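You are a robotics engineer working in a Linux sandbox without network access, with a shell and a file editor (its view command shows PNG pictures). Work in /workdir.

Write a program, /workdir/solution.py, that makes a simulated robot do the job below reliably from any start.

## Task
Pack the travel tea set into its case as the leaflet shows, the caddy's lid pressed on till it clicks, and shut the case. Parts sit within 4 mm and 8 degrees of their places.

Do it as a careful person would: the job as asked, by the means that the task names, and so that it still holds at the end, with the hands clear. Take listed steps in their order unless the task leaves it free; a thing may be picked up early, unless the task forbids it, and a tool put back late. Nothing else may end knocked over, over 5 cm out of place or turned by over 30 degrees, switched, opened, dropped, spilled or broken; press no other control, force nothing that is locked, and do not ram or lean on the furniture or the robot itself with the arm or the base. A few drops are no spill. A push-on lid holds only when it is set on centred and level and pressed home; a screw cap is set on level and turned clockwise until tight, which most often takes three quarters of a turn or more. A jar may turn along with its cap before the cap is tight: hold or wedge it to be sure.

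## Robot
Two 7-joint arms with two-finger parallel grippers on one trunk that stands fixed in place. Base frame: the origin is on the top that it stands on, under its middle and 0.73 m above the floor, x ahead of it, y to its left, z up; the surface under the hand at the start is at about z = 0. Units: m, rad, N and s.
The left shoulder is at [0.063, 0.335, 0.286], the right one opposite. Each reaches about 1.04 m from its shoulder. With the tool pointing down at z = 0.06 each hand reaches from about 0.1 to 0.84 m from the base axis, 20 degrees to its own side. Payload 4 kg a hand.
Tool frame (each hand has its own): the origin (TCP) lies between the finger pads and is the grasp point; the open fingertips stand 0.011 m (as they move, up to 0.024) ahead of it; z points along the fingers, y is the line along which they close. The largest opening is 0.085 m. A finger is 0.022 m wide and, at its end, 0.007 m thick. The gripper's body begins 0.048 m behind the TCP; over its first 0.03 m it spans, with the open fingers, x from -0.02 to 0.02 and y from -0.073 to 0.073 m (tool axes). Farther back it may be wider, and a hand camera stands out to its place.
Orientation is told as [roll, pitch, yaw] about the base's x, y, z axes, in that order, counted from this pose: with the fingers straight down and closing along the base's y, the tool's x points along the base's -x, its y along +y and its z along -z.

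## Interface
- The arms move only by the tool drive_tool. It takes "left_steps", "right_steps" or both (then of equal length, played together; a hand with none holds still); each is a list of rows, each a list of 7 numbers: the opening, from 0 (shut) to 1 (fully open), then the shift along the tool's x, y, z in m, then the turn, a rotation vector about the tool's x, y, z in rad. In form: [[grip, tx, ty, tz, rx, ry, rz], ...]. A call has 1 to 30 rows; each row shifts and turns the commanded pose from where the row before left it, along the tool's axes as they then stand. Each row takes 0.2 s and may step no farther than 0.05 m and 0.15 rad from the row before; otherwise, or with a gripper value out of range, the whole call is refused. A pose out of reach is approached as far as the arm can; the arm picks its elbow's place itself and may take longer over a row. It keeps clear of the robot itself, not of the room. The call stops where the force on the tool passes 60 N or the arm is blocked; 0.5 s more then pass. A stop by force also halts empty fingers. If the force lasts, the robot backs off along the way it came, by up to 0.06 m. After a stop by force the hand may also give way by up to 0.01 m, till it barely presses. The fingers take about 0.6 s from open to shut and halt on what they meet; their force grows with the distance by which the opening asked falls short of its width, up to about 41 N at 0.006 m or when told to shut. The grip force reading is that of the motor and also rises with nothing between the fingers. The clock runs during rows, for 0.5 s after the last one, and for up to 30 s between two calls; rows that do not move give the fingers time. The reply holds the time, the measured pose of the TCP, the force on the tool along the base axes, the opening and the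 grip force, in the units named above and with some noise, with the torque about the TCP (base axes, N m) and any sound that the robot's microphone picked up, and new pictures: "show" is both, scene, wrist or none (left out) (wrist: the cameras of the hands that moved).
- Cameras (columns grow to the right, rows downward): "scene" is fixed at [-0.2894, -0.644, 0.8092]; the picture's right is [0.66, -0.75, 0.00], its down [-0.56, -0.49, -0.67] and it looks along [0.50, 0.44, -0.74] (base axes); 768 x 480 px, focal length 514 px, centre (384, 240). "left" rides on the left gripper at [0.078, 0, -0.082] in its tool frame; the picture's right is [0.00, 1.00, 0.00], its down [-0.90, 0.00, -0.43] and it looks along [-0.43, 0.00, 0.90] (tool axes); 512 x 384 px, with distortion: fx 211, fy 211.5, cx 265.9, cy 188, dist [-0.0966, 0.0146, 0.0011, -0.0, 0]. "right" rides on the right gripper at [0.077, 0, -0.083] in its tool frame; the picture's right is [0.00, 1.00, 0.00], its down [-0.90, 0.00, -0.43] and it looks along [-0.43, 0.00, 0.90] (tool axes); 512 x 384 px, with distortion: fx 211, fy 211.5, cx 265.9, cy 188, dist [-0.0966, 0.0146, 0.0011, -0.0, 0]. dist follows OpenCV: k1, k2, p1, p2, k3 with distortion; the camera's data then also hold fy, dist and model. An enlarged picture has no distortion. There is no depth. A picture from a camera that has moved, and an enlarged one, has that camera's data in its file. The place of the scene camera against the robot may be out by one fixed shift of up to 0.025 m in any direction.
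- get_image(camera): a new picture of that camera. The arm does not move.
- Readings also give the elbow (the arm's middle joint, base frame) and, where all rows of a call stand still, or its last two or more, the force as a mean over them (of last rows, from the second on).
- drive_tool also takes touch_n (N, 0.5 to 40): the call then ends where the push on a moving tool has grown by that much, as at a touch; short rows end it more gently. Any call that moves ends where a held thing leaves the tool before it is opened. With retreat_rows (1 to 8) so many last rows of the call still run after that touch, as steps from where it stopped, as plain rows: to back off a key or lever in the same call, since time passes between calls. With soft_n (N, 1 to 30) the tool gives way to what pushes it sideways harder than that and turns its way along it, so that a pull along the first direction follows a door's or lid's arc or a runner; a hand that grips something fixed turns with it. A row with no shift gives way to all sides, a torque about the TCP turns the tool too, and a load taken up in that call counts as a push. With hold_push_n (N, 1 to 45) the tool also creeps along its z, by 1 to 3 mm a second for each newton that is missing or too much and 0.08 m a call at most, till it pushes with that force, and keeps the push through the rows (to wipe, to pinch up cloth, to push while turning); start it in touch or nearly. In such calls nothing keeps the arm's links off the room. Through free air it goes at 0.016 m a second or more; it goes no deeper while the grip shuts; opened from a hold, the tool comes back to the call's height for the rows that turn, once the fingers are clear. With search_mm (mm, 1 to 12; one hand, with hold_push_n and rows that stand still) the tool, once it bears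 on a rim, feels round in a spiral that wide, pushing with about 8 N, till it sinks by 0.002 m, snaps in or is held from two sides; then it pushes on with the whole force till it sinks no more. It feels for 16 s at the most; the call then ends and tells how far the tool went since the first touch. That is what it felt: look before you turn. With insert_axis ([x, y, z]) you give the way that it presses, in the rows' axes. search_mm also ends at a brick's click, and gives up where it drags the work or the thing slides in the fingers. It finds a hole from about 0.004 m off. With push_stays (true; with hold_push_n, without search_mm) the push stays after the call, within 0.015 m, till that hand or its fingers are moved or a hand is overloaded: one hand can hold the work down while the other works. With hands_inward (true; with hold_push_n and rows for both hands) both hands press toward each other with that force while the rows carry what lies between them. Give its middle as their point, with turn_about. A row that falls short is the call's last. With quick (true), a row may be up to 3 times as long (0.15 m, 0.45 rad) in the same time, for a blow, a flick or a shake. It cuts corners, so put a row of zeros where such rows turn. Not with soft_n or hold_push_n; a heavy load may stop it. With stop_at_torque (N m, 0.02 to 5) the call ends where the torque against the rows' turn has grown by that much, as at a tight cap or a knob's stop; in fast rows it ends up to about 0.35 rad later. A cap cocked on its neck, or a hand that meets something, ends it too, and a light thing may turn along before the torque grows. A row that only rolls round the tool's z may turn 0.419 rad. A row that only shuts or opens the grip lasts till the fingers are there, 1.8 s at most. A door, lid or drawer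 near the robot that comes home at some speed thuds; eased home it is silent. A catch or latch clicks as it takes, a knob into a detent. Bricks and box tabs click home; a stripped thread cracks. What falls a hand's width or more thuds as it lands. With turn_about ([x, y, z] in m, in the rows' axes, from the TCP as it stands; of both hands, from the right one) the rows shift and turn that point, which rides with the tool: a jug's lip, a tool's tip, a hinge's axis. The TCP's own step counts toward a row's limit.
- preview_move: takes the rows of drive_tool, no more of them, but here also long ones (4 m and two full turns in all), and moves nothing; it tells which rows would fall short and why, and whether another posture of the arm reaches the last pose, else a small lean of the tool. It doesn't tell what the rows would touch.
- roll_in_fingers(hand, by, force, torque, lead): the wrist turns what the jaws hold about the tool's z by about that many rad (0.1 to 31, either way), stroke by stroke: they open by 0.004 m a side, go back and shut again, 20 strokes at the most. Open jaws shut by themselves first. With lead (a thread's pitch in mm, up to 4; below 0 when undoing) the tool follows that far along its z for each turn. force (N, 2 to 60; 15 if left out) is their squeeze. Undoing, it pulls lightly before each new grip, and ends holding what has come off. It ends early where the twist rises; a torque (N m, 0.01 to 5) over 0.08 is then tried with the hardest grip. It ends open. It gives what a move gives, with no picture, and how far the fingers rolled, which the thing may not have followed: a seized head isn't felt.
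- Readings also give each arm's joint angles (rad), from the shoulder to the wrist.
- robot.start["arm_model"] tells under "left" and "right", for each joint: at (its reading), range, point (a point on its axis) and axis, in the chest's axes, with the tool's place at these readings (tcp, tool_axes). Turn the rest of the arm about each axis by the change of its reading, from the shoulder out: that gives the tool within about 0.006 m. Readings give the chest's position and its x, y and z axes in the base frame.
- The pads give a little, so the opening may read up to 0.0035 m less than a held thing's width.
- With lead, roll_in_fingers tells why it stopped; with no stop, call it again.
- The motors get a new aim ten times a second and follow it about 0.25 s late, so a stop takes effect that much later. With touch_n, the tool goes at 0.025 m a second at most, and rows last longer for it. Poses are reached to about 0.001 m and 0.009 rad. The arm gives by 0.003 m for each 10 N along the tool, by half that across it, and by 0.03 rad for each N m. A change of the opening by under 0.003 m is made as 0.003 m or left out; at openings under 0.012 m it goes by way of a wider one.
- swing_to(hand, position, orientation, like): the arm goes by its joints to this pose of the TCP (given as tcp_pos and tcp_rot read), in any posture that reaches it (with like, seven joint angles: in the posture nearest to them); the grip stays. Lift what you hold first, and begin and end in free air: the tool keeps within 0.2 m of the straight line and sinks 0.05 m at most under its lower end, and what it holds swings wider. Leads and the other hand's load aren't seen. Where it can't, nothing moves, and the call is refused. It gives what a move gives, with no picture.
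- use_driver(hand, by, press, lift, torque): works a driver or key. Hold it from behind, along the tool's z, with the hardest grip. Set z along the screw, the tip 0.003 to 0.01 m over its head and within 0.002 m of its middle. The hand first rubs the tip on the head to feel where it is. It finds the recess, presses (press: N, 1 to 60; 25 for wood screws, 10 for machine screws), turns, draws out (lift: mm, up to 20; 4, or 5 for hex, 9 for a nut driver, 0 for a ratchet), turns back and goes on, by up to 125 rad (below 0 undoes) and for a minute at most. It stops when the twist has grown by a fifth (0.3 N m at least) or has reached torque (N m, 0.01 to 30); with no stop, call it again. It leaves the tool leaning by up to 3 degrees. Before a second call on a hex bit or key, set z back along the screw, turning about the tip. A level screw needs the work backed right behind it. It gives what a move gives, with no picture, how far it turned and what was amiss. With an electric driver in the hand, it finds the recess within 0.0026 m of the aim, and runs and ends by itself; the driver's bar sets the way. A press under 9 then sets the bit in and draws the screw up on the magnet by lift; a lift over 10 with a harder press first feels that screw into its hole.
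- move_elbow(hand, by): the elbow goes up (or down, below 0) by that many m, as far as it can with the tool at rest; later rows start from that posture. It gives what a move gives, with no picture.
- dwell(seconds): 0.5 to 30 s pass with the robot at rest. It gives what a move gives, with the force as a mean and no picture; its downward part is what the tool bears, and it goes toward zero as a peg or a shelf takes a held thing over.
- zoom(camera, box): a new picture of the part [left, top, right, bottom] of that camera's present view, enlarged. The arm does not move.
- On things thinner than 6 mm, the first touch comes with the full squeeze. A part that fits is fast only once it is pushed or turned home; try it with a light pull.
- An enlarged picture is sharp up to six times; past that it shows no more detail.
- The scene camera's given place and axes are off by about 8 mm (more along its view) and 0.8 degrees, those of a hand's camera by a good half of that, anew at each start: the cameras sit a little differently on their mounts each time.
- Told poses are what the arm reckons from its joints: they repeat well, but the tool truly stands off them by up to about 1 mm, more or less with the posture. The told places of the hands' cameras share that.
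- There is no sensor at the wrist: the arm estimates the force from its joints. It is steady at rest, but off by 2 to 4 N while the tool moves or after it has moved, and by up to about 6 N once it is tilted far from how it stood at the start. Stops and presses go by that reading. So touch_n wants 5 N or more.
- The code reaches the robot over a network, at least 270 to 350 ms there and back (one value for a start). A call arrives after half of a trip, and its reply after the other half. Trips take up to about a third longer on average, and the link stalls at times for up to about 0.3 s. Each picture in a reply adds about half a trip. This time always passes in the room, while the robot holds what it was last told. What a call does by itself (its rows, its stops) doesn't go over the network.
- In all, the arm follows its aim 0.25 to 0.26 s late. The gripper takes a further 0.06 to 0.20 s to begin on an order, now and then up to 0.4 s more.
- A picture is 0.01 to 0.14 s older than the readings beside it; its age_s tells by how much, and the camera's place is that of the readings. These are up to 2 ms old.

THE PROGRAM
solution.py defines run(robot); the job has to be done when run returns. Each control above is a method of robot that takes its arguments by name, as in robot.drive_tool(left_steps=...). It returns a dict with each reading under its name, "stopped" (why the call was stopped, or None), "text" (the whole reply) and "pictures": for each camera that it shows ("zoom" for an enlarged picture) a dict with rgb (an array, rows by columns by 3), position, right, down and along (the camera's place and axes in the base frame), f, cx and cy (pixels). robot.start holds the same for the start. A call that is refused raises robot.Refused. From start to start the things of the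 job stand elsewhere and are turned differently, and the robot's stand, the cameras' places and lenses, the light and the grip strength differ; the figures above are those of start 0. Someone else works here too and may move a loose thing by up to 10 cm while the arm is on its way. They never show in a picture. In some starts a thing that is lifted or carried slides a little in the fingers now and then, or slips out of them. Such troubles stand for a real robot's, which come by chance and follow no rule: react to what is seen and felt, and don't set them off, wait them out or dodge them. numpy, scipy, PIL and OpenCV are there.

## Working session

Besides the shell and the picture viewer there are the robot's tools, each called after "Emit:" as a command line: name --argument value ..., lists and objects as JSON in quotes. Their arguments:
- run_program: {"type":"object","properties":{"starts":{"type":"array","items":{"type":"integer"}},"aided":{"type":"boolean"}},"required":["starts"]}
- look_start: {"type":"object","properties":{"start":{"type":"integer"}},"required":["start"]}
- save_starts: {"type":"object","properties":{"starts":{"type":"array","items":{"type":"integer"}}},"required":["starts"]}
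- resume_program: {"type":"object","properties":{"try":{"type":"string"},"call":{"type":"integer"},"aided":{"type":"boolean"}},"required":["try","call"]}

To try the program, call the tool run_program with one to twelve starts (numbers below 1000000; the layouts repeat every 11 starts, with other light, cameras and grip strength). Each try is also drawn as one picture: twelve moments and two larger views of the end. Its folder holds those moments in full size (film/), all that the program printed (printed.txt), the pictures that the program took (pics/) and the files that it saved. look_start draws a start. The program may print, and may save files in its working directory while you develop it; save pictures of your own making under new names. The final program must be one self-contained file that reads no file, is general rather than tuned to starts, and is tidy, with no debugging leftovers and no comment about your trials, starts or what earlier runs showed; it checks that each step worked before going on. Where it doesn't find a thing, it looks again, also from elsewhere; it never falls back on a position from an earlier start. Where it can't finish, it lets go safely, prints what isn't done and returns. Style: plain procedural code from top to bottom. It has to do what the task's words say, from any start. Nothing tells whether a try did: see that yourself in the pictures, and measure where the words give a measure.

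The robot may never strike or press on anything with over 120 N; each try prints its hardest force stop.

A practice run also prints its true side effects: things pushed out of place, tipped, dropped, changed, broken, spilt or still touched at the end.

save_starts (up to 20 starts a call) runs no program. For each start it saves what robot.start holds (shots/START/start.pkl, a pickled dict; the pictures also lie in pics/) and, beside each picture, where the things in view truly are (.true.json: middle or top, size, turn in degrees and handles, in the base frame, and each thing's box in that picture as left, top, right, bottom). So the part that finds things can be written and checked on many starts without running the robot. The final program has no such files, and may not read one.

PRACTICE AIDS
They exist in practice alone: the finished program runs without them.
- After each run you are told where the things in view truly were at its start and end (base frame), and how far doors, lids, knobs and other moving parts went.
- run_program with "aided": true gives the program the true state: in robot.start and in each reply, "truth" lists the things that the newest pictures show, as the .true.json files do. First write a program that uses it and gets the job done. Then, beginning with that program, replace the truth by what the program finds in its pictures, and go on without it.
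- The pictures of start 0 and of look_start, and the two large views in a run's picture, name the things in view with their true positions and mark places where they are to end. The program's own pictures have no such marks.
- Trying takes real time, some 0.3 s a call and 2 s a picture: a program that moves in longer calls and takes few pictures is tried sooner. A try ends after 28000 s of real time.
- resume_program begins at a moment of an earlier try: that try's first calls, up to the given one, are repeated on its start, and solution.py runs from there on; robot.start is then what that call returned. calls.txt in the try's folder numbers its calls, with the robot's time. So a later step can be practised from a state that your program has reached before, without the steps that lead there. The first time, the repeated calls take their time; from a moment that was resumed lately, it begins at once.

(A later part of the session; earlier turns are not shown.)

```bash
cd /workdir/dev; cat src/50_vision.py src/55_detect.py
```

```text
# ---------------------------------------------------------------- measuring in pictures

def camera(picture):
    """The camera's pose for this picture, with the measured error of its mount taken out."""
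    return picture['eye'] @ state['lens'][picture['hand']]


def pixels(picture, points):
    """Where points, given in the camera's frame, lie in the picture."""
    return points[..., :2] / np.maximum(points[..., 2:], 1) * picture['f'] + picture['centre']


def in_picture(picture, spots, margin=3):
    return ((spots > margin) & (spots < np.array(picture['rgb'].shape[1::-1]) - 1 - margin)).all(-1)


def finger_solids(T, opening):
    """The gripper as blocks that hide things from its own camera."""
    tip, half = fingertip(opening), opening / 2
    solids = [block(T, 20, 75, -110, -50)]
    for side in (1, -1):
        solids += [block(T @ shift(Y, side * (half + middle)), length, width, tip - back, tip - front)
                   for middle, length, width, back, front in
                   ((4, 11.5, 3.8, 40, -0.5), (11, 8, 5, 40, 5), (20, 14, 12, 45, 30), (20, 20, 22, 75, 40))]
    return solids


def in_sight(eye, points, solids):
    """Whether the straight ways from the points to the eye are free."""
    ways = eye - points
    steps = np.r_[2, np.arange(4, 60, 3), np.arange(60, norm(ways, axis=-1).max(initial=0) - 30, 7)]
    return clearance(points[:, None] + unit(ways)[:, None] * steps[:, None], 0., solids, 1.) > 0.2


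def facing(kind, T):
    """The numbers of the edge samples that a thing shows to a camera in whose frame it stands at T."""
    edges, _, discs = look_of(kind)
    sight, shows = origin(inv(T)) - edges[:, 0], edges[:, 6, 0]
    shown = (dot(edges[:, 3], sight) > 0) * 1 + (dot(edges[:, 4], sight) > 0) == shows
    for radius, height in discs[::-1]:
        share = (height - edges[:, 0, 2]) / sight[:, 2]
        under = (share > 0) & (norm((edges[:, 0] + share[:, None] * sight)[:, :2], axis=1) < radius)
        shown = np.where(shows == INSIDE, under, shown & ~under)
    for number in state['packed'] if kind == 'case' else ():
        shown &= gap(edges[:, 0], part_solids(STEPS[number][0], pose(STEPS[number][1]))[0]) > 2
    return np.flatnonzero(shown)


def edge_peaks(picture, edges, width):
    """The best places for each edge (camera frame) within width of it: offsets in mm, and strengths."""
    points = edges[:, 0]
    across = unit(np.cross(edges[:, 1], points))
    across *= np.where(dot(across, edges[:, 2]) < 0, -1, 1)[:, None]
    scale = picture['f'] / points[:, 2] / norm(across[:, :2], axis=1)
    half = int(np.clip(2 * width * np.median(scale), 5, 70)) + 5
    steps = np.arange(-half, half + 1) * 0.5
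    spots = pixels(picture, points)[:, None] + unit(across[:, :2])[:, None] * steps[:, None]
    aside = unit(across[:, 1::-1] * [1, -1])[:, None] * np.clip(0.6 * np.median(scale), 0.6, 2)
    colours = sum(cv2.remap(picture['rgb'], (spots + k * aside).astype(np.float32), None, cv2.INTER_LINEAR,
                            borderMode=cv2.BORDER_REPLICATE) for k in (-1, 0, 1)) / 3
    level = gaussian_filter1d(colours, 8, axis=1) + 12
    change = 5 * gaussian_filter1d(colours, 1.6, axis=1, order=1) / level
    cues = edges[:, 5, None]
    rise = np.where(cues.any(-1), dot(change, cues), norm(change, axis=-1) * 0.58)
    before, here, after = rise[:, 3:-5], rise[:, 4:-4], rise[:, 5:-3]
    height = np.where((here > before) & (here >= after), here, 0).clip(0)
    fine = 0.25 * (before - after) / np.minimum(before - 2 * here + after, -1e-9)
    best = np.argsort(-height, axis=1)[:, :4]
    height, offset = (np.take_along_axis(a, best, 1) for a in (height, steps[4:-4] + fine.clip(-0.5, 0.5)))
    return across, offset / scale[:, None], height ** 2 / (height ** 2 + 0.05 ** 2), 1 / scale


def agreement(offsets, strengths, tolerance):
    """For each edge sample, how well its best peak agrees, and that peak's offset."""
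    weights = strengths * np.exp(-0.5 * (offsets / tolerance[:, None]) ** 2)
    best = weights.argmax(-1)[..., None]
    return np.take_along_axis(weights, best, -1)[..., 0], np.take_along_axis(offsets, best, -1)[..., 0]


def shown_edges(kind, picture, T, solids):
    """The edges, in their own frame, that this picture shows of a thing at T in the camera's frame."""
    edges = look_of(kind)[0][facing(kind, T)]
    total = len(edges)
    edges = edges[in_picture(picture, pixels(picture, placed(T, edges[:, 0])))]
    points = placed(camera(picture) @ T, edges[:, 0])
    edges = edges[in_sight(origin(camera(picture)), points, solids + picture['fingers'])]
    return edges, len(edges) / max(total, 1)


def adjust(kind, pictures, place, spreads, solids, widths):
    """Finds the numbers, expected to be 0 give or take their spreads, at which place(numbers, picture)
    puts a thing's edges on those in the pictures. Also returns the share of its edges that agree and
    the share that is in view, both in the last picture."""
    spreads, guess, dice = np.array(spreads, float), np.zeros(len(spreads)), np.random.default_rng(0)
    for width in widths:
        rows = []
        for picture in pictures:
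            T = place(guess * spreads, picture)
            edges, shown = shown_edges(kind, picture, T, solids)
            if len(edges) >= 8:
                across, offsets, strengths, pixel = edge_peaks(picture, moved(T, edges), width)
                nudged = np.array([place((guess + 0.01 * e) * spreads, picture) for e in np.eye(len(guess))])
                slopes = 100 * dot(placed(nudged - T, edges[:, 0]), across).T
                rows.append((slopes, offsets, strengths, 0.2 + 0.4 * pixel))
        if len(edges) < 8:
            return guess * spreads, 0., shown
        slopes, offsets, strengths, tolerance = (np.concatenate(column) for column in zip(*rows))
        tries = 48 if width > 1.5 else 1
        chosen = (strengths * dice.random((tries, *strengths.shape))).argmax(-1)
        weights = np.take_along_axis(strengths, chosen.T, 1).T * (dice.random(chosen.shape) < 12 / len(slopes))
        weights[0], misses = 0, np.take_along_axis(offsets, chosen.T, 1).T
        steps, blur = np.zeros((tries, len(guess))), 0
        for blur in (width / 3, width / 5, width / 8, width / 12, 0, 0):
            weighted = slopes.T * (weights / tolerance ** 2 / 2)[:, None]
            pull = dot(weighted, misses[:, None]) - (guess + steps) * (weights.any(1)[:, None])
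            steps = steps + np.linalg.solve(weighted @ slopes + np.eye(len(guess)), pull[..., None])[..., 0]
            weights, misses = agreement(offsets - (steps @ slopes.T)[..., None], strengths, tolerance + blur)
        best = np.argmax(weights.mean(1) - 0.003 * dot(guess + steps, guess + steps))
        guess = guess + steps[best]
    return guess * spreads, weights[best, -len(edges):].mean(), shown


def fit(kind, pictures, T, spreads, solids, widths=(7, 3, 1), pivot=None):
    """Refines a thing's pose; the spreads are for shifts and turns in the pivot's frame."""
    pivot = T if pivot is None else pivot
    rest = inv(pivot) @ T
    numbers, score, shown = adjust(kind, pictures, lambda n, p: inv(camera(p)) @ pivot @ pose(n[:3], n[3:]) @ rest,
                                   spreads, solids, widths)
    return pivot @ pose(numbers[:3], numbers[3:]) @ rest, score, shown


# ---------------------------------------------------------------- finding things in pictures

def tints(rgb):
    return -np.diff(np.log(cv2.GaussianBlur(rgb, (0, 0), 1.5) + 8), axis=-1)


def colour_maps(picture):
    """For each colour, how well each pixel has it."""
    tint = tints(picture['rgb']) - state['white'][picture['hand']]
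    ranges = np.array(list(COLOURS.values()), np.float32)[:, None, None]
    excess = np.maximum(np.maximum(ranges[..., 0] - tint, tint - ranges[..., 1]), 0)
    return np.exp(-dot(excess, excess) / 0.05 ** 2)


def edge_maps(picture):
    """For eight directions, how clearly a sharp edge runs across that direction at or next to each pixel."""
    logs = np.log(cv2.GaussianBlur(picture['rgb'], (0, 0), 0.7) + 12)
    down, right = np.gradient(logs, axis=(0, 1))
    change = np.array([0.58 * norm(right * np.cos(a) + down * np.sin(a), axis=-1) for a in np.arange(8) * np.pi / 8])
    maps = []
    for ridge in np.maximum(change - np.roll(change, 4, 0), 0).astype(np.float32):
        sharp = np.maximum(ridge - cv2.GaussianBlur(ridge, (0, 0), 4), 0) ** 2
        maps.append(cv2.GaussianBlur(cv2.dilate(sharp / (sharp + 0.018 ** 2), np.ones((3, 3))), (0, 0), 0.7))
    return np.array(maps) - 0.8 * np.roll(maps, 4, 0)


def spot_under(picture, spots, height):
    """Where the rays through these pixels meet a level plane."""
    flat = (spots - picture['centre']) / picture['f']
    eye = camera(picture)
    rays = turned(eye, np.concatenate([flat, np.ones(flat.shape[:-1] + (1,))], -1))
    return origin(eye) + rays * (height - eye[2, 3]) / np.minimum(rays[..., 2:], -0.1)


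def coarsened(picture, grain):
    """The picture shrunk so that a pixel covers about that many mm of the table."""
    size = np.array(picture['rgb'].shape[1::-1])
    depth = placed(inv(camera(picture)), spot_under(picture, size[None] / 2, 30))[0, 2]
    factor = np.clip(np.round(128 * depth / picture['f'] / grain), 16, 128) / 128
    rgb = cv2.resize(picture['rgb'], None, fx=factor, fy=factor, interpolation=cv2.INTER_AREA)
    return dict(picture, rgb=rgb, f=picture['f'] * factor, centre=(picture['centre'] + 0.5) * factor - 0.5)


def middle_of(kind):
    return shift(Z, max(sizes[3] for sizes in KINDS[kind]['blocks']) / 2 if kind in KINDS else 0)


def ground(spots):
    """About how high the surface is that things stand on at these spots."""
    if state['case'] is None:
        return np.full(len(spots), BOARD_TOP / 2)
    return np.where(gap(spots * [1, 1, 0], case_solids()[0]) <= 0, FOAM_TOP - 6, BOARD_TOP / 2)


@lru_cache
def stances(kind, fallen):
    """The ways in which a thing may stand, as poses of its middle above the ground."""
    if kind not in KINDS:
        return pose(-BOARD_TOP / 2 * Z, np.outer(np.radians(np.arange(0, 360, 3)), Z))
    if kind == 'scoop':
        roll, yaw = np.radians(every([0, 15, -15] + [55, -55, 90, -90, 180] * fallen, np.arange(0, 180, 6)))
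        return middle_of(kind) @ about(Z, yaw) @ about(X, roll)
    tilts = [(0, 1), (14, 8), (27, 12)] + [(45, 16), (68, 20), (90, 24), (107, 24), (135, 16), (180, 1)] * fallen
    return middle_of(kind) @ pose(turn=np.vstack([np.radians(tilt) * circle(count) for tilt, count in tilts]))


def template(kind, picture, T):
    """Map numbers and pixels of a thing's edges and colour marks, for T in the camera's frame."""
    edges, marks, _ = look_of(kind)
    edges = edges[facing(kind, T)]
    if kind == 'pot':
        edges = edges[norm(edges[:, 0, :2], axis=1) < 29.2]
    edges = edges[np.linspace(0, len(edges) - 1, 72 if kind in KINDS else 150).astype(int)]
    points = placed(T, edges[:, 0])
    across = np.cross(turned(T, edges[:, 1]), points)
    ways = np.round(np.arctan2(across[:, 1], across[:, 0]) * 8 / np.pi).astype(int) % 8
    colours = np.array([8 + list(COLOURS).index(colour) for colour, _ in marks])
    spots = [np.round(pixels(picture, p)).astype(int) for p in (points, placed(T, np.array([p for _, p in marks])))]
    return (ways, spots[0]), (colours, spots[1])


def sweep(picture, kinds, spots, grain, fallen=False):
    """(score, kind, pose) for the good matches in the picture near the spots, best first."""
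    picture, patch, pad = coarsened(picture, grain), 32, 160
    maps = np.pad(np.concatenate([edge_maps(picture), colour_maps(picture)]), ((0, 0), (pad, pad), (pad, pad)))
    windows = sliding_window_view(maps, (patch, patch), axis=(1, 2))
    to_camera, found = inv(camera(picture)), []

    def matches(channels, places):
        columns, rows = np.clip(places + pad - patch // 2, 0, np.array(windows.shape[2:0:-1]) - 1).T
        return windows[channels, rows, columns].mean(0)

    centres = np.transpose(every(*[np.arange(patch // 2, n, patch) for n in picture['rgb'].shape[1::-1]]))
    under = spot_under(picture, centres, 30)
    near = norm((under[:, None] - spots)[..., :2], axis=-1).min(1) < 25 + 20 * grain
    for (centre, height), kind in product(zip(centres[near], ground(under[near])), kinds):
        for stance in stances(kind, fallen):
            T, level = stance.copy(), stance[2, 3] + height
            T[:3, 3] = spot_under(picture, centre, level)
            seen = to_camera @ T @ inv(middle_of(kind))
            if not len(facing(kind, seen)):
                continue
            edges, marks = template(kind, picture, seen)
            colour = matches(*marks)
            scores = matches(*edges) * (0.3 + 0.7 * colour) - 0.1 * tilt_of(T)
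            if scores.max() > 0.25:
                row, column = np.unravel_index(scores.argmax(), scores.shape)
                T[:3, 3] = spot_under(picture, centre + [column, row] - patch // 2, level)
                found.append((scores.max(), kind, T @ inv(middle_of(kind))))
            if kind in KINDS and tilt_of(T) < 0.1 and (colour.max() < 0.25 or scores.max() < 0.15 and kind != 'scoop'):
                break
    return sorted(found, key=lambda match: -match[0])


def colour_at(picture, maps, colour, points):
    """How well the picture has that colour at these points; 0 outside it."""
    spots = pixels(picture, placed(inv(camera(picture)), points))
    inside = in_picture(picture, spots)
    columns, rows = np.moveaxis(np.where(inside[..., None], spots, 0).astype(int), -1, 0)
    return maps[list(COLOURS).index(colour), rows, columns] * inside


def colour_score(kind, picture, T):
    maps = colour_maps(picture)
    return np.mean([colour_at(picture, maps, colour, placed(T, np.array([point]))) for colour, point in look_of(kind)[1]])


def centre_of(kind, T):
    return origin(T @ middle_of(kind))


def likelihood(kind, T, score, fallen):
    """A fit's score, lowered for a part that leans or that would float above the ground or sink into it."""
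    height = part_balls(kind, T)[:, 2].min() - ground(origin(T)[None])[0]
    return score - 0.1 * tilt_of(T) - 0.02 * abs(height - np.clip(height, *((-14, 40) if fallen else (-7, 7))))


def turn_spout(kind, picture, T, solids, span=180):
    """The part at T, turned about its axis, by that many degrees at most, if its spout clearly fits better so."""
    def evidence(yaw):
        S, score, _ = fit(kind, [picture], T @ about(Z, yaw), (0.5, 0.5, 0.5, 0.01, 0.01, 0.08), solids, (3, 1))
        count = len(shown_edges(kind, picture, inv(camera(picture)) @ S, solids)[0])
        return (score - 0.5) * count + 4.5 * (yaw == 0), S

    if KINDS[kind]['same'] != 1:
        return T
    return max(map(evidence, np.radians(np.arange(-span, span + 1, 9))), key=lambda result: result[0])[1]


def recognise(picture, kinds, spot, fallen, known=None):
    """(rating, kind, pose) for each of the kinds that may stand at the spot of a close picture, best first.
    The part that is known to be there, if any, gives one more pose to begin from."""
    solids, found = scenery(known), []
    matches = [match for match in sweep(picture, kinds, spot[None], 0.7, fallen)
               if norm((centre_of(*match[1:]) - spot)[:2]) < 32]
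    spreads = (5, 5, 10 if fallen else 4, 0.12, 0.12, 0.1)

    def rated(kind, T, widths):
        T, score, shown = fit(kind, [picture], T, spreads, solids, widths, pose(centre_of(kind, T)))
        return likelihood(kind, T, score * min(shown / 0.75, 1), fallen), T

    for kind in kinds:
        starts = [T for score, its_kind, T in matches if its_kind == kind and score > 0.6 * matches[0][0]]
        starts = starts[:10] + [T for T in starts[10:] if tilt_of(T) < 0.1][:2] + ([known['pose']] if known else [])
        if starts:
            rating, T = max((rated(kind, T, (5, 2, 1)) for T in starts), key=lambda result: result[0])
            T = T @ about(Z, yaw_of(inv(T) @ known['pose'])) if known and KINDS[kind]['same'] == 1 else T
            rating, T = rated(kind, turn_spout(kind, picture, T, solids) if rating > 0.2 else T, (3, 1, 1))
            found.append((rating * min(0.3 + 1.4 * colour_score(kind, picture, T), 1), kind, T))
    return sorted(found, key=lambda result: -result[0])
```

```bash
cd /workdir/dev; cat src/60_robot.py src/70_survey.py
```

```text
# ---------------------------------------------------------------- working the robot

def call(control, **arguments):
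    reply = getattr(state['robot'], control)(**arguments)
    state['now'] = {**state['now'], **reply}
    state['sounds'] += str(reply.get('heard') or '') + ' '
    return reply


def reading(name):
    return np.array(state['now'][state['hand'] + '_' + name])


def tool_pose():
    return pose(1000 * reading('tcp_pos'), Rotation.from_euler('xyz', reading('tcp_rot')).as_rotvec()) @ FINGERS_DOWN


def aim():
    """The pose that the working hand was last told."""
    return state['aim'][state['hand']]


def drive(poses, **options):
    """Leads the working hand through the poses, a row for each. Returns why it stopped early, or None."""
    hand = state['hand']
    for chunk in np.split(poses, range(30, len(poses), 30)):
        steps = inv(np.concatenate([[aim()], chunk[:-1]])) @ chunk
        rows = np.c_[np.full(len(chunk), state['grip'][hand] / FULL_OPENING), origin(steps) / 1000, turn_of(steps)]
        stopped = call('drive_tool', **{hand + '_steps': rows.tolist()}, **options)['stopped']
        path = between([aim(), *chunk], 0.2, 0.002) if stopped else chunk[-1:]
        state['aim'][hand] = path[np.argmin(np.dot([1, 100], apart(path, tool_pose())))]
        if state['load'] and 1000 * reading('opening') < KINDS[state['load']['kind']]['width'] / 3:
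            state['load'], state['missed'] = None, (origin(tool_pose()), True)
            raise RuntimeError('a part slipped out of the fingers')
        if stopped:
            return stopped
    return None


def set_grip(opening):
    """Opens or shuts the fingers and returns the opening at which they halt."""
    if opening != state['grip'][state['hand']]:
        state['grip'][state['hand']] = opening
        drive(aim()[None])
    return 1000 * reading('opening')


def glide(T, step=10., **options):
    """Moves the tool straight to T. Returns why it stopped early, or None."""
    return drive(between([aim(), T], step, step / 200)[1:], **options)


def tool_balls():
    balls, load = gripper_balls(1000 * reading('opening')), state['load']
    return np.vstack([balls, part_balls(load['kind'], load['pose'])]) if load else balls


def held_solids():
    return part_solids(state['load']['kind'], tool_pose() @ state['load']['pose']) if state['load'] else []


def follow(path, gaps):
    """Drives along a close path, slowly where the gaps to things are small."""
    distances, angles = apart(path[:-1], path[1:])
    near = minimum_filter1d(gaps, 11)[1:]
    time = np.cumsum(np.maximum(distances / np.clip(1.2 * near, 9, 36), angles / np.clip(near / 250, 0.05, 0.11)))
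    if drive(path[1:][np.r_[np.diff(time.astype(int)) > 0, True]]):
        state['astray'] = True
        raise RuntimeError('the arm met something on its way')
    if np.dot(apart(tool_pose(), aim()), (1 / 2.5, 1 / 0.04)) > 1.3:
        drive(aim()[None])
        distance, angle = apart(tool_pose(), aim())
        print('OFF', distance, angle, reading('joint angles'))
        state['aim'][state['hand']] = tool_pose() if distance > 2 or angle > 0.025 else aim()
        if distance > 8 or angle > 0.06:
            state['cramped'] = True
            raise RuntimeError('the arm fell short of its aim')


def swing(T):
    """Takes the arm by its joints to T, into the posture that the planning takes for granted. Returns whether it could."""
    hand = state['hand']
    try:
        call('swing_to', hand=hand, position=(origin(T) / 1000).tolist(), like=posture(hand, T)[0].tolist(),
             orientation=Rotation.from_matrix((T @ FINGERS_DOWN)[:3, :3]).as_euler('xyz').tolist())
    except state['robot'].Refused as e:
        print('REFUSED', e)
        return False
    arrived = np.dot(apart(tool_pose(), T), (1 / 2, 1 / 0.025)) < 1
    print('SWUNG TO', apart(tool_pose(), T), reading('joint angles'), posture(hand, T)[0])
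    state['aim'][hand] = T if arrived else tool_pose()
    return True


def straighten_arm():
    """Brings the elbow up again where it has sagged, and unwinds the shoulder where there is room for that."""
    hand = state['hand']
    joints, elbow = posture(hand, aim())[:2]
    wound = abs(reading('joint angles')[0] - joints[0])
    if norm(1000 * reading('elbow') - elbow) > (140 if wound < 0.55 else 40):
        call('move_elbow', hand=hand, by=0.3)
        wound = abs(reading('joint angles')[0] - joints[0])
    sway = 700 * max(abs(joints[1]), abs(reading('joint angles')[1])) * (1 - np.cos(min(wound, np.pi) / 2))
    if wound > 0.8 and clearance(*arm_balls(hand, aim(), tool_balls()), solids_for(hand), 250.) > min(sway, 150) + 35:
        print('UNWIND #%d' % _calls[0], round(wound, 2), round(sway), reading('joint angles'), joints)
        swing(aim())


def travel(T):
    """Takes the working hand, with what it holds, to T. Returns False if there is no free way."""
    hand, balls = state['hand'], tool_balls()
    solids = solids_for(hand)
    path = route(hand, aim(), T, balls, solids)
    if path is None:
        return False
    effort = np.cumsum(np.r_[0, np.maximum(np.abs(np.diff(posture(hand, path)[0][:, 0])) / 0.8, 1 / 90)])
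    straighten_arm()
    for leg in np.split(path, np.searchsorted(effort, np.arange(1, effort[-1] - 0.2))):
        leg = between([aim(), *leg])
        follow(leg, room(hand, leg, balls, solids)[0])
        straighten_arm()
    return True


def park():
    if not travel(rest_pose(state['hand'])):
        raise RuntimeError('there is no free way to the rest pose')


def rise_to_rest():
    """Takes the next arm from the posture that it started in up, in toward its shoulder and round to its rest pose."""
    hand = state['hand'] = state['unrested'][0]
    glide(shift(Z, max(380 - aim()[2, 3], 0)) @ aim(), 30.)
    out = (origin(aim()) - shoulder(hand)) * [1, 1, 0]
    glide(pose(380 * unit(out) - out) @ aim(), 30.)
    if not swing(rest_pose(hand)):
        park()
    state['unrested'].remove(hand)


def unwind():
    """Takes an arm that has run into a joint's limit up into free air and into its usual posture."""
    state['cramped'] = False
    if travel(shift(Z, max(330 - aim()[2, 3], 0)) @ aim()):
        swing(aim())


def take_hand(hand):
    """Makes this the working hand; the other one rests meanwhile."""
    if hand != state['hand']:
        park()
        state['hand'] = hand


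def frame_of(picture):
    axes = Rotation.from_matrix(np.c_[picture['right'], picture['down'], picture['along']])
    return pose(1000 * np.array(picture['position']), axes.as_rotvec())


def eye_at(hand, T):
    """Where the hand's camera is with the tool at T."""
    return T @ state['mount'][hand] @ state['lens'][hand]


def look(points):
    """An enlarged picture of the points from the working hand's camera."""
    hand, size = state['hand'], np.array([512., 384.])
    wide = state['wide'][hand]
    rays = placed(inv(eye_at(hand, tool_pose())), points)
    flat = rays[:, :2] / np.maximum(rays[:, 2], 0.5 * norm(rays, axis=1))[:, None]
    flat *= np.polyval([wide['dist'][1], wide['dist'][0], 1], dot(flat, flat))[:, None]
    spots = np.clip(flat * wide['f'] + [wide['cx'], wide['cy']], 0, size)
    half = size / 2 * np.clip(max(np.ptp(spots, axis=0) / size), 1 / 6, 0.99)
    middle = np.clip((spots.min(0) + spots.max(0)) / 2, half + 1, size - half - 1)
    picture = call('zoom', camera=hand, box=[*(middle - half).tolist(), *(middle + half).tolist()])['pictures']['zoom']
    return dict(eye=frame_of(picture), hand=hand, f=picture['f'], centre=np.array([picture['cx'], picture['cy']]),
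                rgb=np.asarray(picture['rgb'], np.float32), fingers=finger_solids(tool_pose(), 1000 * reading('opening')))


def around(kind, T, margin):
    """Points that enclose a thing with that margin."""
    points = placed(T, look_of(kind)[0][::5, 0])
    return np.vstack([points + margin * way for way in (X, Y, -X, -Y)])


def begin(robot):
    """Takes the start's readings."""
    state.update(robot=robot, now=robot.start, wide=robot.start['pictures'], sounds='', aim={}, mount={},
                 grip=dict.fromkeys(SIDE, FULL_OPENING), lens={hand: pose() for hand in SIDE}, white={},
                 calibrated=set(), case=None, lid=LID_OPEN, leaflet=None, sighting={}, astray=True, cramped=False,
                 parts=[], missed=(None, False), plain={}, stood=[], load=None, packed={}, shut=False, hitches=0)
    for hand in SIDE:
        state['hand'] = hand
        state['aim'][hand], state['mount'][hand] = tool_pose(), inv(tool_pose()) @ frame_of(robot.start['pictures'][hand])
    state['unrested'] = sorted(SIDE, key=lambda h: -SIDE[h] * state['aim'][h][1, 3])


# ---------------------------------------------------------------- looking about

CELLS = np.transpose(every(np.arange(40., 720, 40), np.arange(-880., 900, 40), [30.]))


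def viewpoints(hand, target, nearest, farthest, count=1500):
    """Tool poses, well clear of everything, from which the hand's camera has the target before it."""
    dice = np.random.default_rng(0)
    turns = (about(Z, dice.uniform(-np.pi, np.pi, count)) @ about(X, dice.uniform(-0.4, 0.4, count))
             @ about(Y, dice.uniform(-0.6, 0.6, count)) @ FINGERS_DOWN)
    rays = unit(np.c_[dice.uniform(-0.4, 0.4, count), dice.uniform(-0.5, -0.1, count), np.ones(count)])
    spots = eye_at(hand, turns) @ pose(rays * dice.uniform(nearest, farthest, (count, 1)))
    tools = pose(target - origin(spots)) @ turns
    gaps, slack = room(hand, tools, tool_balls(), solids_for(hand) + [block(pose(), 2000, 2000, 0, 70)])
    return tools[(gaps > 28) & (slack > 0.25)]


def in_view(hand, tools, points, solids):
    """For each tool pose, which of the points the camera sees well, clear of the fingers."""
    eyes = eye_at(hand, tools)
    x, y, z = np.moveaxis(placed(inv(eyes), points), -1, 0)
    seen = (np.abs(x) < 0.85 * z) & (y > -0.8 * z) & (y < 0.08 * z)
    for k, eye in enumerate(eyes):
        seen[k, seen[k]] = in_sight(origin(eye), points[seen[k]], solids)
    return seen


def detour(hand, tools):
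    """How far the arm's joints have to turn to reach each tool pose."""
    return np.abs(posture(hand, tools)[0] - posture(hand, state['aim'][hand])[0]).max(-1) + 3 * (hand != state['hand'])


def calibrate(hand):
    """Measures how the hand's camera sits on its mount, from views of the case from several sides."""
    take_hand(hand)
    case, solids, pictures = state['case'], scenery('case'), []
    spreads = np.array([10, 10, 0.05, 3, 3, 3, 0.006, 0.006, 0.006])

    def case_at(numbers):
        return case @ pose((*numbers[:2], 0), numbers[2] * Z)

    def place(numbers, picture):
        return inv(picture['eye'] @ pose(numbers[3:6], numbers[6:])) @ case_at(numbers)

    points = look_of('case')[0][::20, 0]
    tools = np.vstack([viewpoints(hand, origin(case), *span)[:100] for span in ((210, 330), (330, 620))])
    seen = in_view(hand, tools, placed(case, points), solids)
    tools, seen = tools[seen.mean(1) > 0.7], seen[seen.mean(1) > 0.7]
    rays = np.array([unit(placed(place(numbers, dict(eye=tools @ state['mount'][hand])), points))
                     for numbers in np.vstack([np.diag(spreads), np.zeros(9)])])
    slopes = (rays[:9] - rays[9]) * seen[..., None] / 0.003
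    gains, known = np.einsum('itpc,jtpc->tij', slopes, slopes), np.eye(9)
    untried = np.ones(len(tools), bool)
    while untried.any() and len(pictures) < 5:
        best = np.argmax(np.where(untried, np.linalg.slogdet(known + gains)[1] - 0.1 * detour(hand, tools), -np.inf))
        untried[best] = False
        if travel(tools[best]):
            pictures.append(look(around('case', case, 15)))
            known = known + gains[best]
    numbers, score, _ = adjust('case', pictures, place, spreads, solids, (14, 7, 3, 1, 1)) if pictures else (0, 0, 0)
    print('CAL', hand, len(pictures), np.round(numbers * np.array([1,1,1e3,1,1,1,1e3,1e3,1e3]), 1), round(score, 2))
    if score < 0.55:
        state['astray'] = True
        raise RuntimeError('the case is not where it was')
    state['lens'][hand], state['case'] = pose(numbers[3:6], numbers[6:]), case_at(numbers)
    state['calibrated'].add(hand)
    if state['leaflet'] is not None:
        state['leaflet'] = levelled(fit_landmark('leaflet', state['sighting']['leaflet'], state['leaflet'])[0])


def case_views(*spans):
    """Tool poses of the working hand with a view into the case from these spans of distance, best first."""
    hand, case = state['hand'], state['case']
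    tools = np.vstack([viewpoints(hand, origin(case), *span)[:40] for span in spans])
    seen = in_view(hand, tools, placed(case, look_of('case')[0][::20, 0]), scenery('case'))
    return tools[np.argsort(0.05 * detour(hand, tools) + apart(tools, case)[0] / 1000 - seen.mean(1))]


def overviews():
    """Hands and tool poses for wide pictures of the table, first of where the case was."""
    hands = [state['hand']] + ([] if state['load'] else [other_hand(state['hand'])])
    views = [] if state['case'] is None else [(hands[0], T) for T in case_views((420, 620))[:12:4]]
    for places, hand in product(([(-0.3, 310)], [(-0.8, 330), (-0.3, 450), (0.4, 330), (-0.3, 220), (-0.8, 200)]), hands):
        views += [(hand, high_pose(hand, SIDE[hand] * heading, radius) @ about(Y, 0.3)) for heading, radius in places]
    return views


def wide_look():
    """A picture of all that the working hand's camera sees; the first one tells how it shows grey."""
    picture = look(placed(eye_at(state['hand'], aim()), np.array([(-400., -340, 400), (400, 100, 400)])))
    tint = tints(picture['rgb'])[picture['rgb'][..., 1] > 40]
    state['white'].setdefault(state['hand'], np.median(tint[norm(tint, axis=1) < 0.3], axis=0))
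    return picture


def fit_landmark(kind, picture, T):
    solids = held_solids() + (lid_solids(T) if kind == 'case' else [])
    return fit(kind, [picture], T, (8, 8, 3, 0.01, 0.01, 0.04), solids, (14, 7, 3, 2))


def locate(kind, picture):
    """The pose of the case or of the leaflet, if the picture and a closer one show it."""
    for _, _, T in [match for match in sweep(picture, [kind], CELLS, 2.4) if match[0] > 0.38][:2]:
        close = look(around(kind, T, 25))
        T, score, shown = fit_landmark(kind, close, T)
        note('locate', kind, [close], T, pose(), score, shown)
        if score > 0.6 and shown > 0.6 and colour_score(kind, close, T) > (0.55 if kind == 'case' else 0.7):
            state['sighting'][kind] = close
            return levelled(T)
    return None


def find_landmarks():
    """Finds the case and the leaflet from above."""
    shell = 'case' if state['lid'] > 0.2 else 'lid'
    found = {shell: None, 'leaflet': state['leaflet']}
    travel(shift(Z, max(250 - aim()[2, 3], 0)) @ aim())
    for hand, T in overviews():
        wanted = [kind for kind in found if found[kind] is None]
        if wanted or hand not in state['white']:
            take_hand(hand)
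            if travel(T):
                picture = wide_look()
                found.update({kind: locate(kind, picture) for kind in wanted})
    if found[shell] is None:
        raise RuntimeError('the case is not to be seen')
    reversed_ = shell == 'lid' and apart(found[shell], state['case'])[1] > np.pi / 2
    shift_case(found[shell] @ about(Z, np.pi * reversed_))
    state.update(leaflet=found['leaflet'], astray=False)


def shift_case(case):
    """Takes a new pose for the case; what is packed moves along."""
    for part in state['packed'].values():
        part['pose'] = case @ inv(state['case']) @ part['pose']
    state['case'] = case


def missing():
    """The kinds of which a part has yet to be found."""
    known = [part['kind'] for part in state['parts'] + [state['load']] if part]
    return [kind for kind in KINDS if known.count(kind) < [step[0] for step in STEPS].count(kind)]


def best_view(worth):
    """Takes a hand to where it sees the most of the cells' worth; returns which cells it sees there."""
    cells = np.flatnonzero(worth > 0.03 * worth.max())
    nearby = np.exp(-(norm(CELLS[cells, None] - CELLS[cells], axis=-1) / 120) ** 2)
    peak = np.argmax(nearby @ worth[cells] * worth[cells] ** 0.5)
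    solids, views = scenery(), []
    for hand in SIDE:
        tools = viewpoints(hand, CELLS[cells[peak]], 330, 500)[:50]
        seen = in_view(hand, tools, CELLS[cells] - 15 * Z, solids)
        steep = unit(origin(eye_at(hand, tools))[:, None] - CELLS[cells])[..., 2]
        seen &= steep > 0.7
        gains = (seen * steep ** 2) @ worth[cells] / (1 + 0.15 * detour(hand, tools))
        views += [(gain, hand, tool, cells[its]) for gain, tool, its in zip(gains, tools, seen) if its[peak]]
    for _, hand, tool, seen in sorted(views, key=lambda view: -view[0])[:5]:
        take_hand(hand)
        if travel(tool):
            return seen, cells[peak]
    return cells[:0], cells[peak]


def note_plain(picture, cells):
    """Keeps the cells round which the picture shows nothing but table, or nothing but board."""
    maps = colour_maps(picture)
    for colour, height in (('grey', 0), ('wood', BOARD_TOP)):
        spots = CELLS[cells] * [1, 1, 0] + height * Z
        plain = colour_at(picture, maps, colour, spots[:, None] + np.vstack([18 * circle(8), 36 * circle(24)])).min(1) > 0.4
        state['plain'].update(zip(cells[plain], spots[plain]))


def is_new(kind, T):
    """Whether a part at T would be neither a known part nor an empty pocket that looks like it."""
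    centre, spot = centre_of(kind, T), origin(inv(state['case']) @ T)
    solids = [solid for part in state['parts'] for solid in part_solids(part['kind'], part['pose'])
              if not (part['packed'] and centre[2] > centre_of(part['kind'], part['pose'])[2] + 6)]
    return (clearance(centre[None], 0., solids + lid_solids(state['case']) + stand_solids()) > 6
            and not any(kind == like and norm(spot - rim) < 6 for like, rim in LOOKALIKES))


def inspect(picture, cells, fallen):
    """Takes a close look at each spot of the picture where a missing part seems to stand, and keeps what it finds."""
    tried = []
    for score, kind, T in sweep(picture, missing(), CELLS[cells], 1., fallen):
        spot = centre_of(kind, T)
        if score < 0.36 or len(tried) == 8:
            break
        if (kind not in missing() or any(norm((spot - other)[:2]) < 28 for other in tried) or not is_new(kind, T)
                or not fallen and clearance(spot[None], 0., case_solids()) < 14
                or not in_sight(origin(camera(picture)), spot[None], lid_solids(state['case']) + leaflet_solids())[0]):
            continue
        tried.append(spot)
        close = look(spot + 62 * circle(8))
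        for rating, kind, T in recognise(close, list(KINDS), spot, fallen)[:1]:
            note('found?', kind, [close], T, pose(), rating, score)
            if rating > 0.55 and kind in missing() and is_new(kind, T):
                state['parts'].append(dict(kind=kind, pose=T, packed=False, fallen=fallen))


def search():
    """Looks for the missing parts from place after place, first where one was last, else near the known things."""
    (last, fallen), unseen = state['missed'], np.ones(len(CELLS))
    for _ in range(16):
        if not missing():
            state['stood'] += [origin(part['pose']) for part in state['parts']]
            return
        known = np.array([origin(T) for T in [state['case']] + [part['pose'] for part in state['parts']]])
        hope = np.exp(-norm(CELLS[:, None] - known, axis=-1).min(1) / 170)
        if last is not None:
            hope = 0.02 * hope + np.exp(-(norm((CELLS - last)[:, :2], axis=1) / 110) ** 2)
        hope *= clearance(CELLS[:, None] + (50 if fallen else -15) * Z, 0., scenery()) > 10
        seen, peak = best_view(hope * unseen)
        print('VIEW', state['hand'], origin(aim()).round(), CELLS[peak], len(seen), missing())
        rays = placed(inv(eye_at(state['hand'], aim())), CELLS[seen])
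        flat = rays[:, :2] / rays[:, 2:]
        tiles = (np.abs(flat[:, None] - flat) * rays[:, None, 2:] < [150, 105]).all(-1)
        least = 0.25 * (tiles @ (hope * unseen)[seen]).max(initial=0)
        while missing() and len(seen) and (tiles @ (hope * unseen)[seen]).max() > least:
            cells = seen[tiles[np.argmax(tiles @ (hope * unseen)[seen])]]
            picture = look(np.vstack(CELLS[cells, None] + 55 * circle(4)))
            note_plain(picture, cells)
            inspect(picture, cells, fallen)
            unseen[cells] *= 0.04
        unseen[norm(CELLS - CELLS[peak], axis=1) < 60] *= 1 if len(seen) else 0.04
    state['missed'] = (last, True)
    raise RuntimeError('not found: ' + ', '.join(missing()))
```

```bash
cd /workdir/dev; cat src/80_pack.py
```

```text
# ---------------------------------------------------------------- packing

def forget(part):
    """Strikes a part off the known ones; if it is missed, it is looked for near where it was."""
    state['parts'] = [other for other in state['parts'] if other is not part]
    state['missed'] = (origin(part['pose']), part['fallen'])


def measure(part, pictures, spreads, widths=(7, 3, 1)):
    """Refines a standing part's pose. Returns False, leaving it as it was, if the pictures don't show it there."""
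    kind, T = part['kind'], part['pose']
    T, score, shown = fit(kind, pictures, T, spreads, scenery(part) + held_solids(), widths, T @ middle_of(kind))
    note('measure', kind, pictures, T, part['pose'], score, shown)
    if score > 0.5:
        part['pose'] = T
    return score > 0.5


def measure_case(pictures):
    """Refines the case's pose as the working hand sees it."""
    pictures = pictures + [look(around('case', state['case'], 10))]
    case, score, shown = fit('case', pictures, levelled(state['case']), (4, 4, 1, 0.003, 0.003, 0.02),
                             scenery('case') + held_solids())
    note('case', 'case', pictures, case, state['case'], score, shown)
    if score < 0.62:
        state['astray'] = True
        raise RuntimeError('the case is not where it was')
    shift_case(case)


def measure_load(picture):
    """Refines how the held part sits between the fingers. Returns False if the picture doesn't tell."""
    load, tool = state['load'], tool_pose()
    kind = load['kind']
    pads = tool @ shift(Z, fingertip(KINDS[kind]['width']) - 6)

    def tried(T):
        return fit(kind, [picture], T, (3, 0.5, 3, 0.03, 0.1, 0.06), [], (7, 3, 1, 1), pads)

    T, score, shown = tried(tool @ load['pose'])
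    slides = pose(np.transpose(every((-7, 0, 7), [0], (-4, 5)))[:, None], np.outer((-0.6, -0.3, 0, 0.3, 0.6), Y))
    starts = pads @ slides.reshape(-1, 4, 4) @ inv(pads) @ tool @ load['pose']
    T, score, shown = max([(T, score + 0.04, shown)] + [tried(start) for start in starts], key=lambda result: result[1])
    if KINDS[kind]['same'] == 1:
        T, score, shown = tried(turn_spout(kind, picture, T, [], 45))
    note('load', kind, [picture], T, tool @ load['pose'], score, shown)
    if score > 0.45:
        load['pose'] = inv(tool) @ T
    return score > 0.45


def seat_of(number):
    """Where the step's part is to stand, and how far it goes in below the rim."""
    _, spot, rim, host = STEPS[number]
    seat = state['case'] @ pose(spot)
    if host is not None:
        seat = pose((origin(state['packed'][host]['pose']) - origin(seat)) * [1, 1, 0]) @ seat
    return seat, rim - spot[2]


def nearest_turn(kind, T, like):
    """T, turned in a way that leaves the part the same, as near as may be to the other pose."""
    if KINDS[kind]['same'] == 0:
        return T @ about(Z, yaw_of(inv(T) @ like))
    turns = T @ same_turns(kind)
    return turns[np.argmin(apart(turns, like)[1])]


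def true_seat(number, part):
    """The step's seat in the case, turned as much like the part as its shape allows."""
    return nearest_turn(part['kind'], state['case'] @ pose(STEPS[number][1]), part['pose'])


def is_seated(number, part):
    """Whether the part stands in the step's seat. The caddy's lid may ride high until it has been
    pressed; a scoop with one end on the foam shows that by its slope better than by its height."""
    kind = part['kind']
    off = inv(true_seat(number, part) @ middle_of(kind)) @ part['pose'] @ middle_of(kind)
    shifts, turns = (3.5, 0.12) if kind != 'scoop' else ((3.5, 3.5, 7), (0.2, 0.055, 0.12))
    if norm(origin(off)) < 30: print('SEATED', kind, np.round(origin(off), 1), np.round(np.degrees(turn_of(off)), 1))
    leeway = 2.5 if kind == 'caddy lid' and not part.get('pressed') else 1
    return max(norm(origin(off) / shifts), norm(turn_of(off) / turns)) < leeway


def look_again(part):
    """Measures a loose part anew from close by. Returns whether it stands much as it was thought to."""
    kind, before = part['kind'], part['pose']
    picture = look(around(kind, before, 22))
    rating, _, T = recognise(picture, [kind], centre_of(kind, before), part['fallen'], part)[0]
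    note('again', kind, [picture], nearest_turn(kind, T, before), before, rating, 1)
    if rating < 0.45:
        forget(part)
        raise RuntimeError(f'the {kind} is not where it was')
    part['pose'] = nearest_turn(kind, T, before)
    distance, angle = apart(part['pose'], before)
    return distance < 8 and angle < 0.12


def grasp(part, hold):
    """Takes the part from where the hand stands backed off from it, and lifts it."""
    kind, tool = part['kind'], part['pose'] @ hold
    width = KINDS[kind]['width']
    glide(backed_off(tool, 35))
    met = glide(tool, 5., touch_n=10)
    if (met or not measure(part, [look(around(kind, part['pose'], 10))], (1.5, 1.5, 1.5, 0.03, 0.03, 0.03), (3, 1))
            or not (0.65 * width if part['fallen'] else width - 4) < set_grip(0) < width + 4):
        set_grip(wide_opening(kind))
        glide(backed_off(tool), 5.)
        forget(part)
        raise RuntimeError(f'the {kind} could not be gripped')
    forget(part)
    seen, spot = inv(tool_pose()) @ part['pose'], origin(part['pose'])
    state['load'] = dict(kind=kind, pose=shift(Y, -(seen @ hold)[1, 3]) @ seen)
    in_case = ground(spot[None])[0] > BOARD_TOP
    if not in_case and upset_of(part['pose']) < 0.03:
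        state['plain'][tuple(spot)] = spot
    clear = shift(Z, 4 + 30 * in_case) @ tool
    glide(clear, 4.)
    travel(lifted(clear))


def fetch(number):
    """Picks up a part for this step by the hold that best suits its seat, else by one that serves to set it aside.
    After hitches the choice is shuffled somewhat, so that what failed isn't simply done again."""
    kind, (seat, depth) = STEPS[number][0], seat_of(number)
    loose = [part for part in state['parts'] if part['kind'] == kind and not part['packed']]
    loose = [part for part in loose if part['fallen']] or loose
    ways = [(*way, part) for part in loose for way in best_holds(part, seat, depth)]
    if not any(way[0] < 14 for way in ways):
        ways += [(cost + 12, *way, part) for part in loose for cost, *way in best_holds(part, None, 0)]
    dice = np.random.default_rng(state['hitches'])
    ways.sort(key=lambda way: way[0] + dice.uniform(0, 8) * max(state['hitches'] - 1, 0))
    for cost, hand, hold, part in ways[:12]:
        take_hand(hand)
        set_grip(wide_opening(kind))
        print('FETCH', kind, hand, round(cost, 1), round(np.degrees(tilt_of(part['pose'] @ hold))), round(np.degrees(upset_of(hold @ FINGERS_DOWN))))
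        if travel(backed_off(part['pose'] @ hold)):
            unchanged = look_again(part)
            if is_seated(number, part):
                part['packed'], state['packed'][number] = True, part
            elif unchanged and np.isfinite(pick_cost(hand, part, (part['pose'] @ hold)[None])[0]):
                grasp(part, hold)
            return
    forget(loose[0])
    raise RuntimeError(f'there is no way to take the {kind}')


def hover(seats, depth):
    """Carries the held part to above the best of these seats; returns that seat's number, or None."""
    load, hand = state['load'], state['hand']
    tools = seats @ inv(load['pose'])
    costs = seat_cost(hand, load, tools, depth)[0] + 0.2 * detour(hand, tools)
    for best in np.argsort(costs)[:4]:
        if np.isfinite(costs[best]) and travel(shift(Z, depth + 16) @ tools[best]):
            return best
    return None


def let_go():
    """Opens the fingers, backs off, and returns the part as it was left."""
    kind, tool = state['load']['kind'], aim()
    place = tool_pose() @ state['load']['pose']
    part = dict(kind=kind, pose=place, packed=False, fallen=upset_of(place) > 0.3)
    state['parts'].append(part)
    state['load'] = None
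    set_grip(loose_opening(kind))
    glide(backed_off(tool, 20), 5.)
    glide(backed_off(tool))
    return part


def steady(place):
    """Brings the held part down to the place in short steps. Returns the shift that makes up for the arm's mean error."""
    load, errors = state['load'], []
    for height in (9, 6, 3, 0):
        step = shift(Z, height) @ place
        glide(step @ inv(load['pose']), 5.)
        errors.append(origin(tool_pose() @ load['pose']) - origin(step))
    return pose(-np.mean(errors, axis=0))


def way_in(seat, depth, drop):
    """The held part's poses from over its seat down to where it is let go. A snug one dips one side
    in, draws that side against the rim and then levels out."""
    load, hand = state['load'], state['hand']
    if load['kind'] not in SNUG:
        return shift(Z, np.array([depth + 2.5, drop + 0.5])) @ seat
    (reach, over), ways = SNUG[load['kind']], []
    heights = np.maximum(depth + np.array([5, 0.6, 0.2, -3.3, -5.5, -depth]), drop + 0.5)
    for side in (1, -1):
        axis = side * unit((seat @ inv(load['pose']))[:3, 1] * [1, 1, 0])
        places = pose(np.outer(heights, Z) + over * np.outer([1.4, 1.4, -1, -0.8, 0, 0], np.cross(axis, Z)) + origin(seat),
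                      np.outer([1, 1, 1, 0.5, 0, 0], axis) * 3.1 / reach) @ pose(turn=turn_of(seat))
        balls = gripper_balls(KINDS[load['kind']]['width'])
        cost = strain(*room(hand, places[:3] @ inv(load['pose']), balls[balls[:, 2] < -10], solids_for(hand)), 1.5).max()
        ways.append((cost, places))
    cost, places = min(ways, key=lambda way: way[0])
    return places if np.isfinite(cost) else shift(Z, heights) @ seat


def lower(seat, depth):
    """Lowers the held part into its seat. Returns False, with the part lifted again, if it catches."""
    load = state['load']
    tool = seat @ inv(load['pose'])
    drop = seat_cost(state['hand'], load, tool[None], depth)[1][0]
    if drop > 10:
        return False
    state['sounds'] = ''
    places = way_in(seat, depth, drop)
    tools = steady(shift(Z, seat[2, 3] + depth + 5 - places[0, 2, 3]) @ places[0]) @ places @ inv(load['pose'])
    glide(tools[0])
    path = between(tools, *((1., 0.012) if load['kind'] in SNUG else (2.5, 0.012)))
    for _ in range(3):
        met = drive(path[np.argmin(apart(path, aim())[0]):][1 - len(path):], touch_n=12)
        height = (tool_pose() @ load['pose'])[2, 3] - seat[2, 3]
        print('LOWER #%d' % _calls[0], load['kind'], 'drop', drop, 'left', round(height - drop, 1), bool(met), np.round(origin(tool_pose()) - origin(tool), 1), reading('wrist_force'))
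        if height < (max(drop + 1.4, 2.5) if load['kind'] == 'scoop' else drop + 3.5):
            return True
        if height > depth - 1.5 or not met:
            break
        glide(shift(Z, 2) @ aim())
    glide(shift(Z, depth + 16 - height) @ aim(), 5.)
    glide(shift(Z, depth + 16) @ tool)
    return False


def clicked():
    return 'snap' in state['sounds'] or 'click' in state['sounds']


def press(spot):
    """Presses down on the spot with shut fingertips, ever harder, till something clicks home."""
    hand, balls = state['hand'], gripper_balls(0)
    yaw, lean = every(np.radians(np.arange(0, 360, 15)), np.radians(np.arange(-32, 33, 8)))
    tips = np.c_[-9 * np.sign(lean), 0 * lean, fingertip(0) + 0 * lean]
    tools = pose(spot) @ about(Z, yaw) @ about(Y, lean) @ FINGERS_DOWN @ pose(-tips)
    above = shift(Z, 22) @ tools
    costs = strain(*room(hand, shift(Z, 9) @ tools, balls[balls[:, 2] < -10], solids_for(hand)), 10)
    costs += strain(*room(hand, above, balls, solids_for(hand)), 8) + 10 * np.abs(lean) + 0.2 * detour(hand, above)
    set_grip(0)
    for best in np.argsort(costs)[:4]:
        if np.isfinite(costs[best]) and travel(above[best]):
            rest = reading('wrist_force')[2]
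            glide(shift(Z, -10) @ tools[best], 2., touch_n=6)
            for _ in range(20):
                print('PRESS', np.round(origin(tool_pose()) - origin(tools[best]), 1), reading('wrist_force'), state['sounds'])
                if clicked() or reading('wrist_force')[2] - rest > 53 or glide(shift(Z, -1.5) @ aim(), 1.):
                    break
            glide(shift(Z, 25) @ above[best], 6.)
            return
    raise RuntimeError('there is no way to press from above')


def unpack(number):
    """Counts a step as still to do, and its part as lying loose."""
    state['packed'].pop(number).update(packed=False, fallen=True)


def check_seated(number):
    """Makes sure from a picture that the step's part stands in its seat."""
    part = state['packed'][number]
    kind, part['pose'] = part['kind'], true_seat(number, part)
    picture = look(around(kind, part['pose'], 30))
    seen = measure(part, [picture], (1.5, 1.5, 2, 0.03, 0.03, 0.05))
    part['pose'] = turn_spout(kind, picture, part['pose'], scenery(part))
    if not (seen and is_seated(number, part)):
        unpack(number)
        raise RuntimeError(f'the {kind} does not seem to sit in its place')


def deliver(number):
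    """Puts the held part into its seat; one that can't get there as it is held is set aside."""
    load, host = state['load'], state['packed'].get(STEPS[number][3])
    kind, (seat, depth) = load['kind'], seat_of(number)
    for _ in range(4):
        best = hover(seat @ same_turns(kind), depth)
        if best is None:
            break
        turn = same_turns(kind)[best]
        close = look(np.vstack([around(kind, T, 12) for T in (seat @ turn, tool_pose() @ load['pose'])]))
        if not measure_load(close):
            break
        measure_case([close])
        if host:
            host['pose'] = true_seat(STEPS[number][3], host)
            measure(host, [close], (0.8, 0.8, 0.1, 0.003, 0.003, 0.04), (3, 1, 1))
        seat = seat_of(number)[0]
        change = apart(aim() @ load['pose'], shift(Z, depth + 16) @ seat @ turn)
        if np.dot(change, (1 / 8, 1 / 0.12)) < 1 and lower(seat @ turn, depth):
            state['packed'][number] = let_go()
            state['packed'][number].update(pose=seat @ turn, packed=True)
            return check_seated(number)
    set_aside(number)


def free_spots(near):
    """Plain spots between the known things, well apart, the roomy ones near that point first."""
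    things = [shoulder(hand) for hand in SIDE] + [origin(state['case'])] + state['stood']
    hull = cv2.convexHull(np.float32([thing[:2] for thing in things]))
    spots = np.array([spot for spot in state['plain'].values()
                      if cv2.pointPolygonTest(hull, spot[:2].tolist(), True) > -10]).reshape(-1, 3)
    gaps, chosen = clearance((spots + 22 * Z)[:, None], 0., scenery(), 60.), []
    for k in np.argsort(norm(spots - near, axis=1) - 15 * gaps):
        if gaps[k] > 30 and all(norm(spots[k] - other) > 70 for other in chosen):
            chosen.append(spots[k])
    return chosen


def resting_poses(tilt):
    """Poses over the origin at which the held part would rest at that tilt with the jaws level, by headings."""
    kind, jaws = state['load']['kind'], state['load']['pose'][1]
    tilts, headings = every([tilt, -tilt] if 0 < tilt < np.pi else [tilt], np.arange(24) * np.pi / 12)
    turns = about(Z, headings) @ about(Y, tilts) @ about(Z, np.arctan2(jaws[0], jaws[1]))
    return shift(Z, -placed(turns, look_of(kind)[0][:, 0])[..., 2].min(-1, initial=0)) @ turns


def resting_places(tilt, seat, depth):
    """Free places for the held part at that tilt, first those from which it is best taken to the seat."""
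    load, poses, found = state['load'], resting_poses(tilt), []
    groups = np.arange(len(poses)).reshape(-1, 4 if tilt or KINDS[load['kind']]['same'] else 24)
    for spot in free_spots(origin(tool_pose() + seat) / 2):
        places = pose(spot) @ poses
        costs = seat_cost(state['hand'], load, places @ inv(load['pose']), 8)[0]
        gaps = [clearance(part_balls(load['kind'], place)[:, :3], 0., scenery()) for place in places]
        costs += strain(np.array(gaps) - 5, 1, 3)
        for k in [group[np.argmin(costs[group])] for group in groups if np.isfinite(costs[group]).any()]:
            ways = best_holds(dict(load, pose=places[k]), seat, depth)
            found.append((costs[k] + (ways[0][0] if ways else 1000), places[k]))
        if len(found) >= 24 or any(cost < 8 + 3 * tilt for cost, _ in found):
            break
    return sorted(found, key=lambda way: way[0])


def set_down(tool):
    """Lowers the hand to where the held part rests, or till it touches, and lets go."""
    glide(tool, 3., touch_n=7)
    let_go()


def set_aside(number):
    """Leaves the held part, as nearly upright as its hold allows, where it can be taken by a better hold."""
    load, (seat, depth) = state['load'], seat_of(number)
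    measure_load(look(around(load['kind'], tool_pose() @ load['pose'], 15)))
    for tilt in np.radians(KINDS[load['kind']]['rests']):
        for cost, place in resting_places(tilt, seat, depth)[:5]:
            if hover(place[None], 8) is not None:
                print('ASIDE', round(cost, 1), origin(place), np.degrees(tilt), np.degrees(tilt_of(aim())))
                measure_load(look(around(load['kind'], tool_pose() @ load['pose'], 15)))
                place = nearest_turn(load['kind'], place, tool_pose() @ load['pose'])
                return set_down(place @ inv(load['pose']))
    raise RuntimeError(f"there is no free place for the {load['kind']}")


def press_caddy_lid(number):
    """Presses the caddy's lid on till it clicks; a cocked one is pressed on its high side."""
    lid = state['packed'][number]
    for _ in range(3):
        if not clicked():
            top = lid['pose'] @ shift(Z, 16)
            downhill = top[:3, 2] * [1, 1, 0]
            press(origin(top) - 12 * unit(downhill) * (norm(downhill) > 0.07))
            check_seated(number)
    lid['pressed'] = True
    if not is_seated(number, lid):
        unpack(number)
        raise RuntimeError("the caddy's lid does not go home")
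    if not clicked():
        print("The caddy's lid looks home after the hardest press, but no click was heard.")
```

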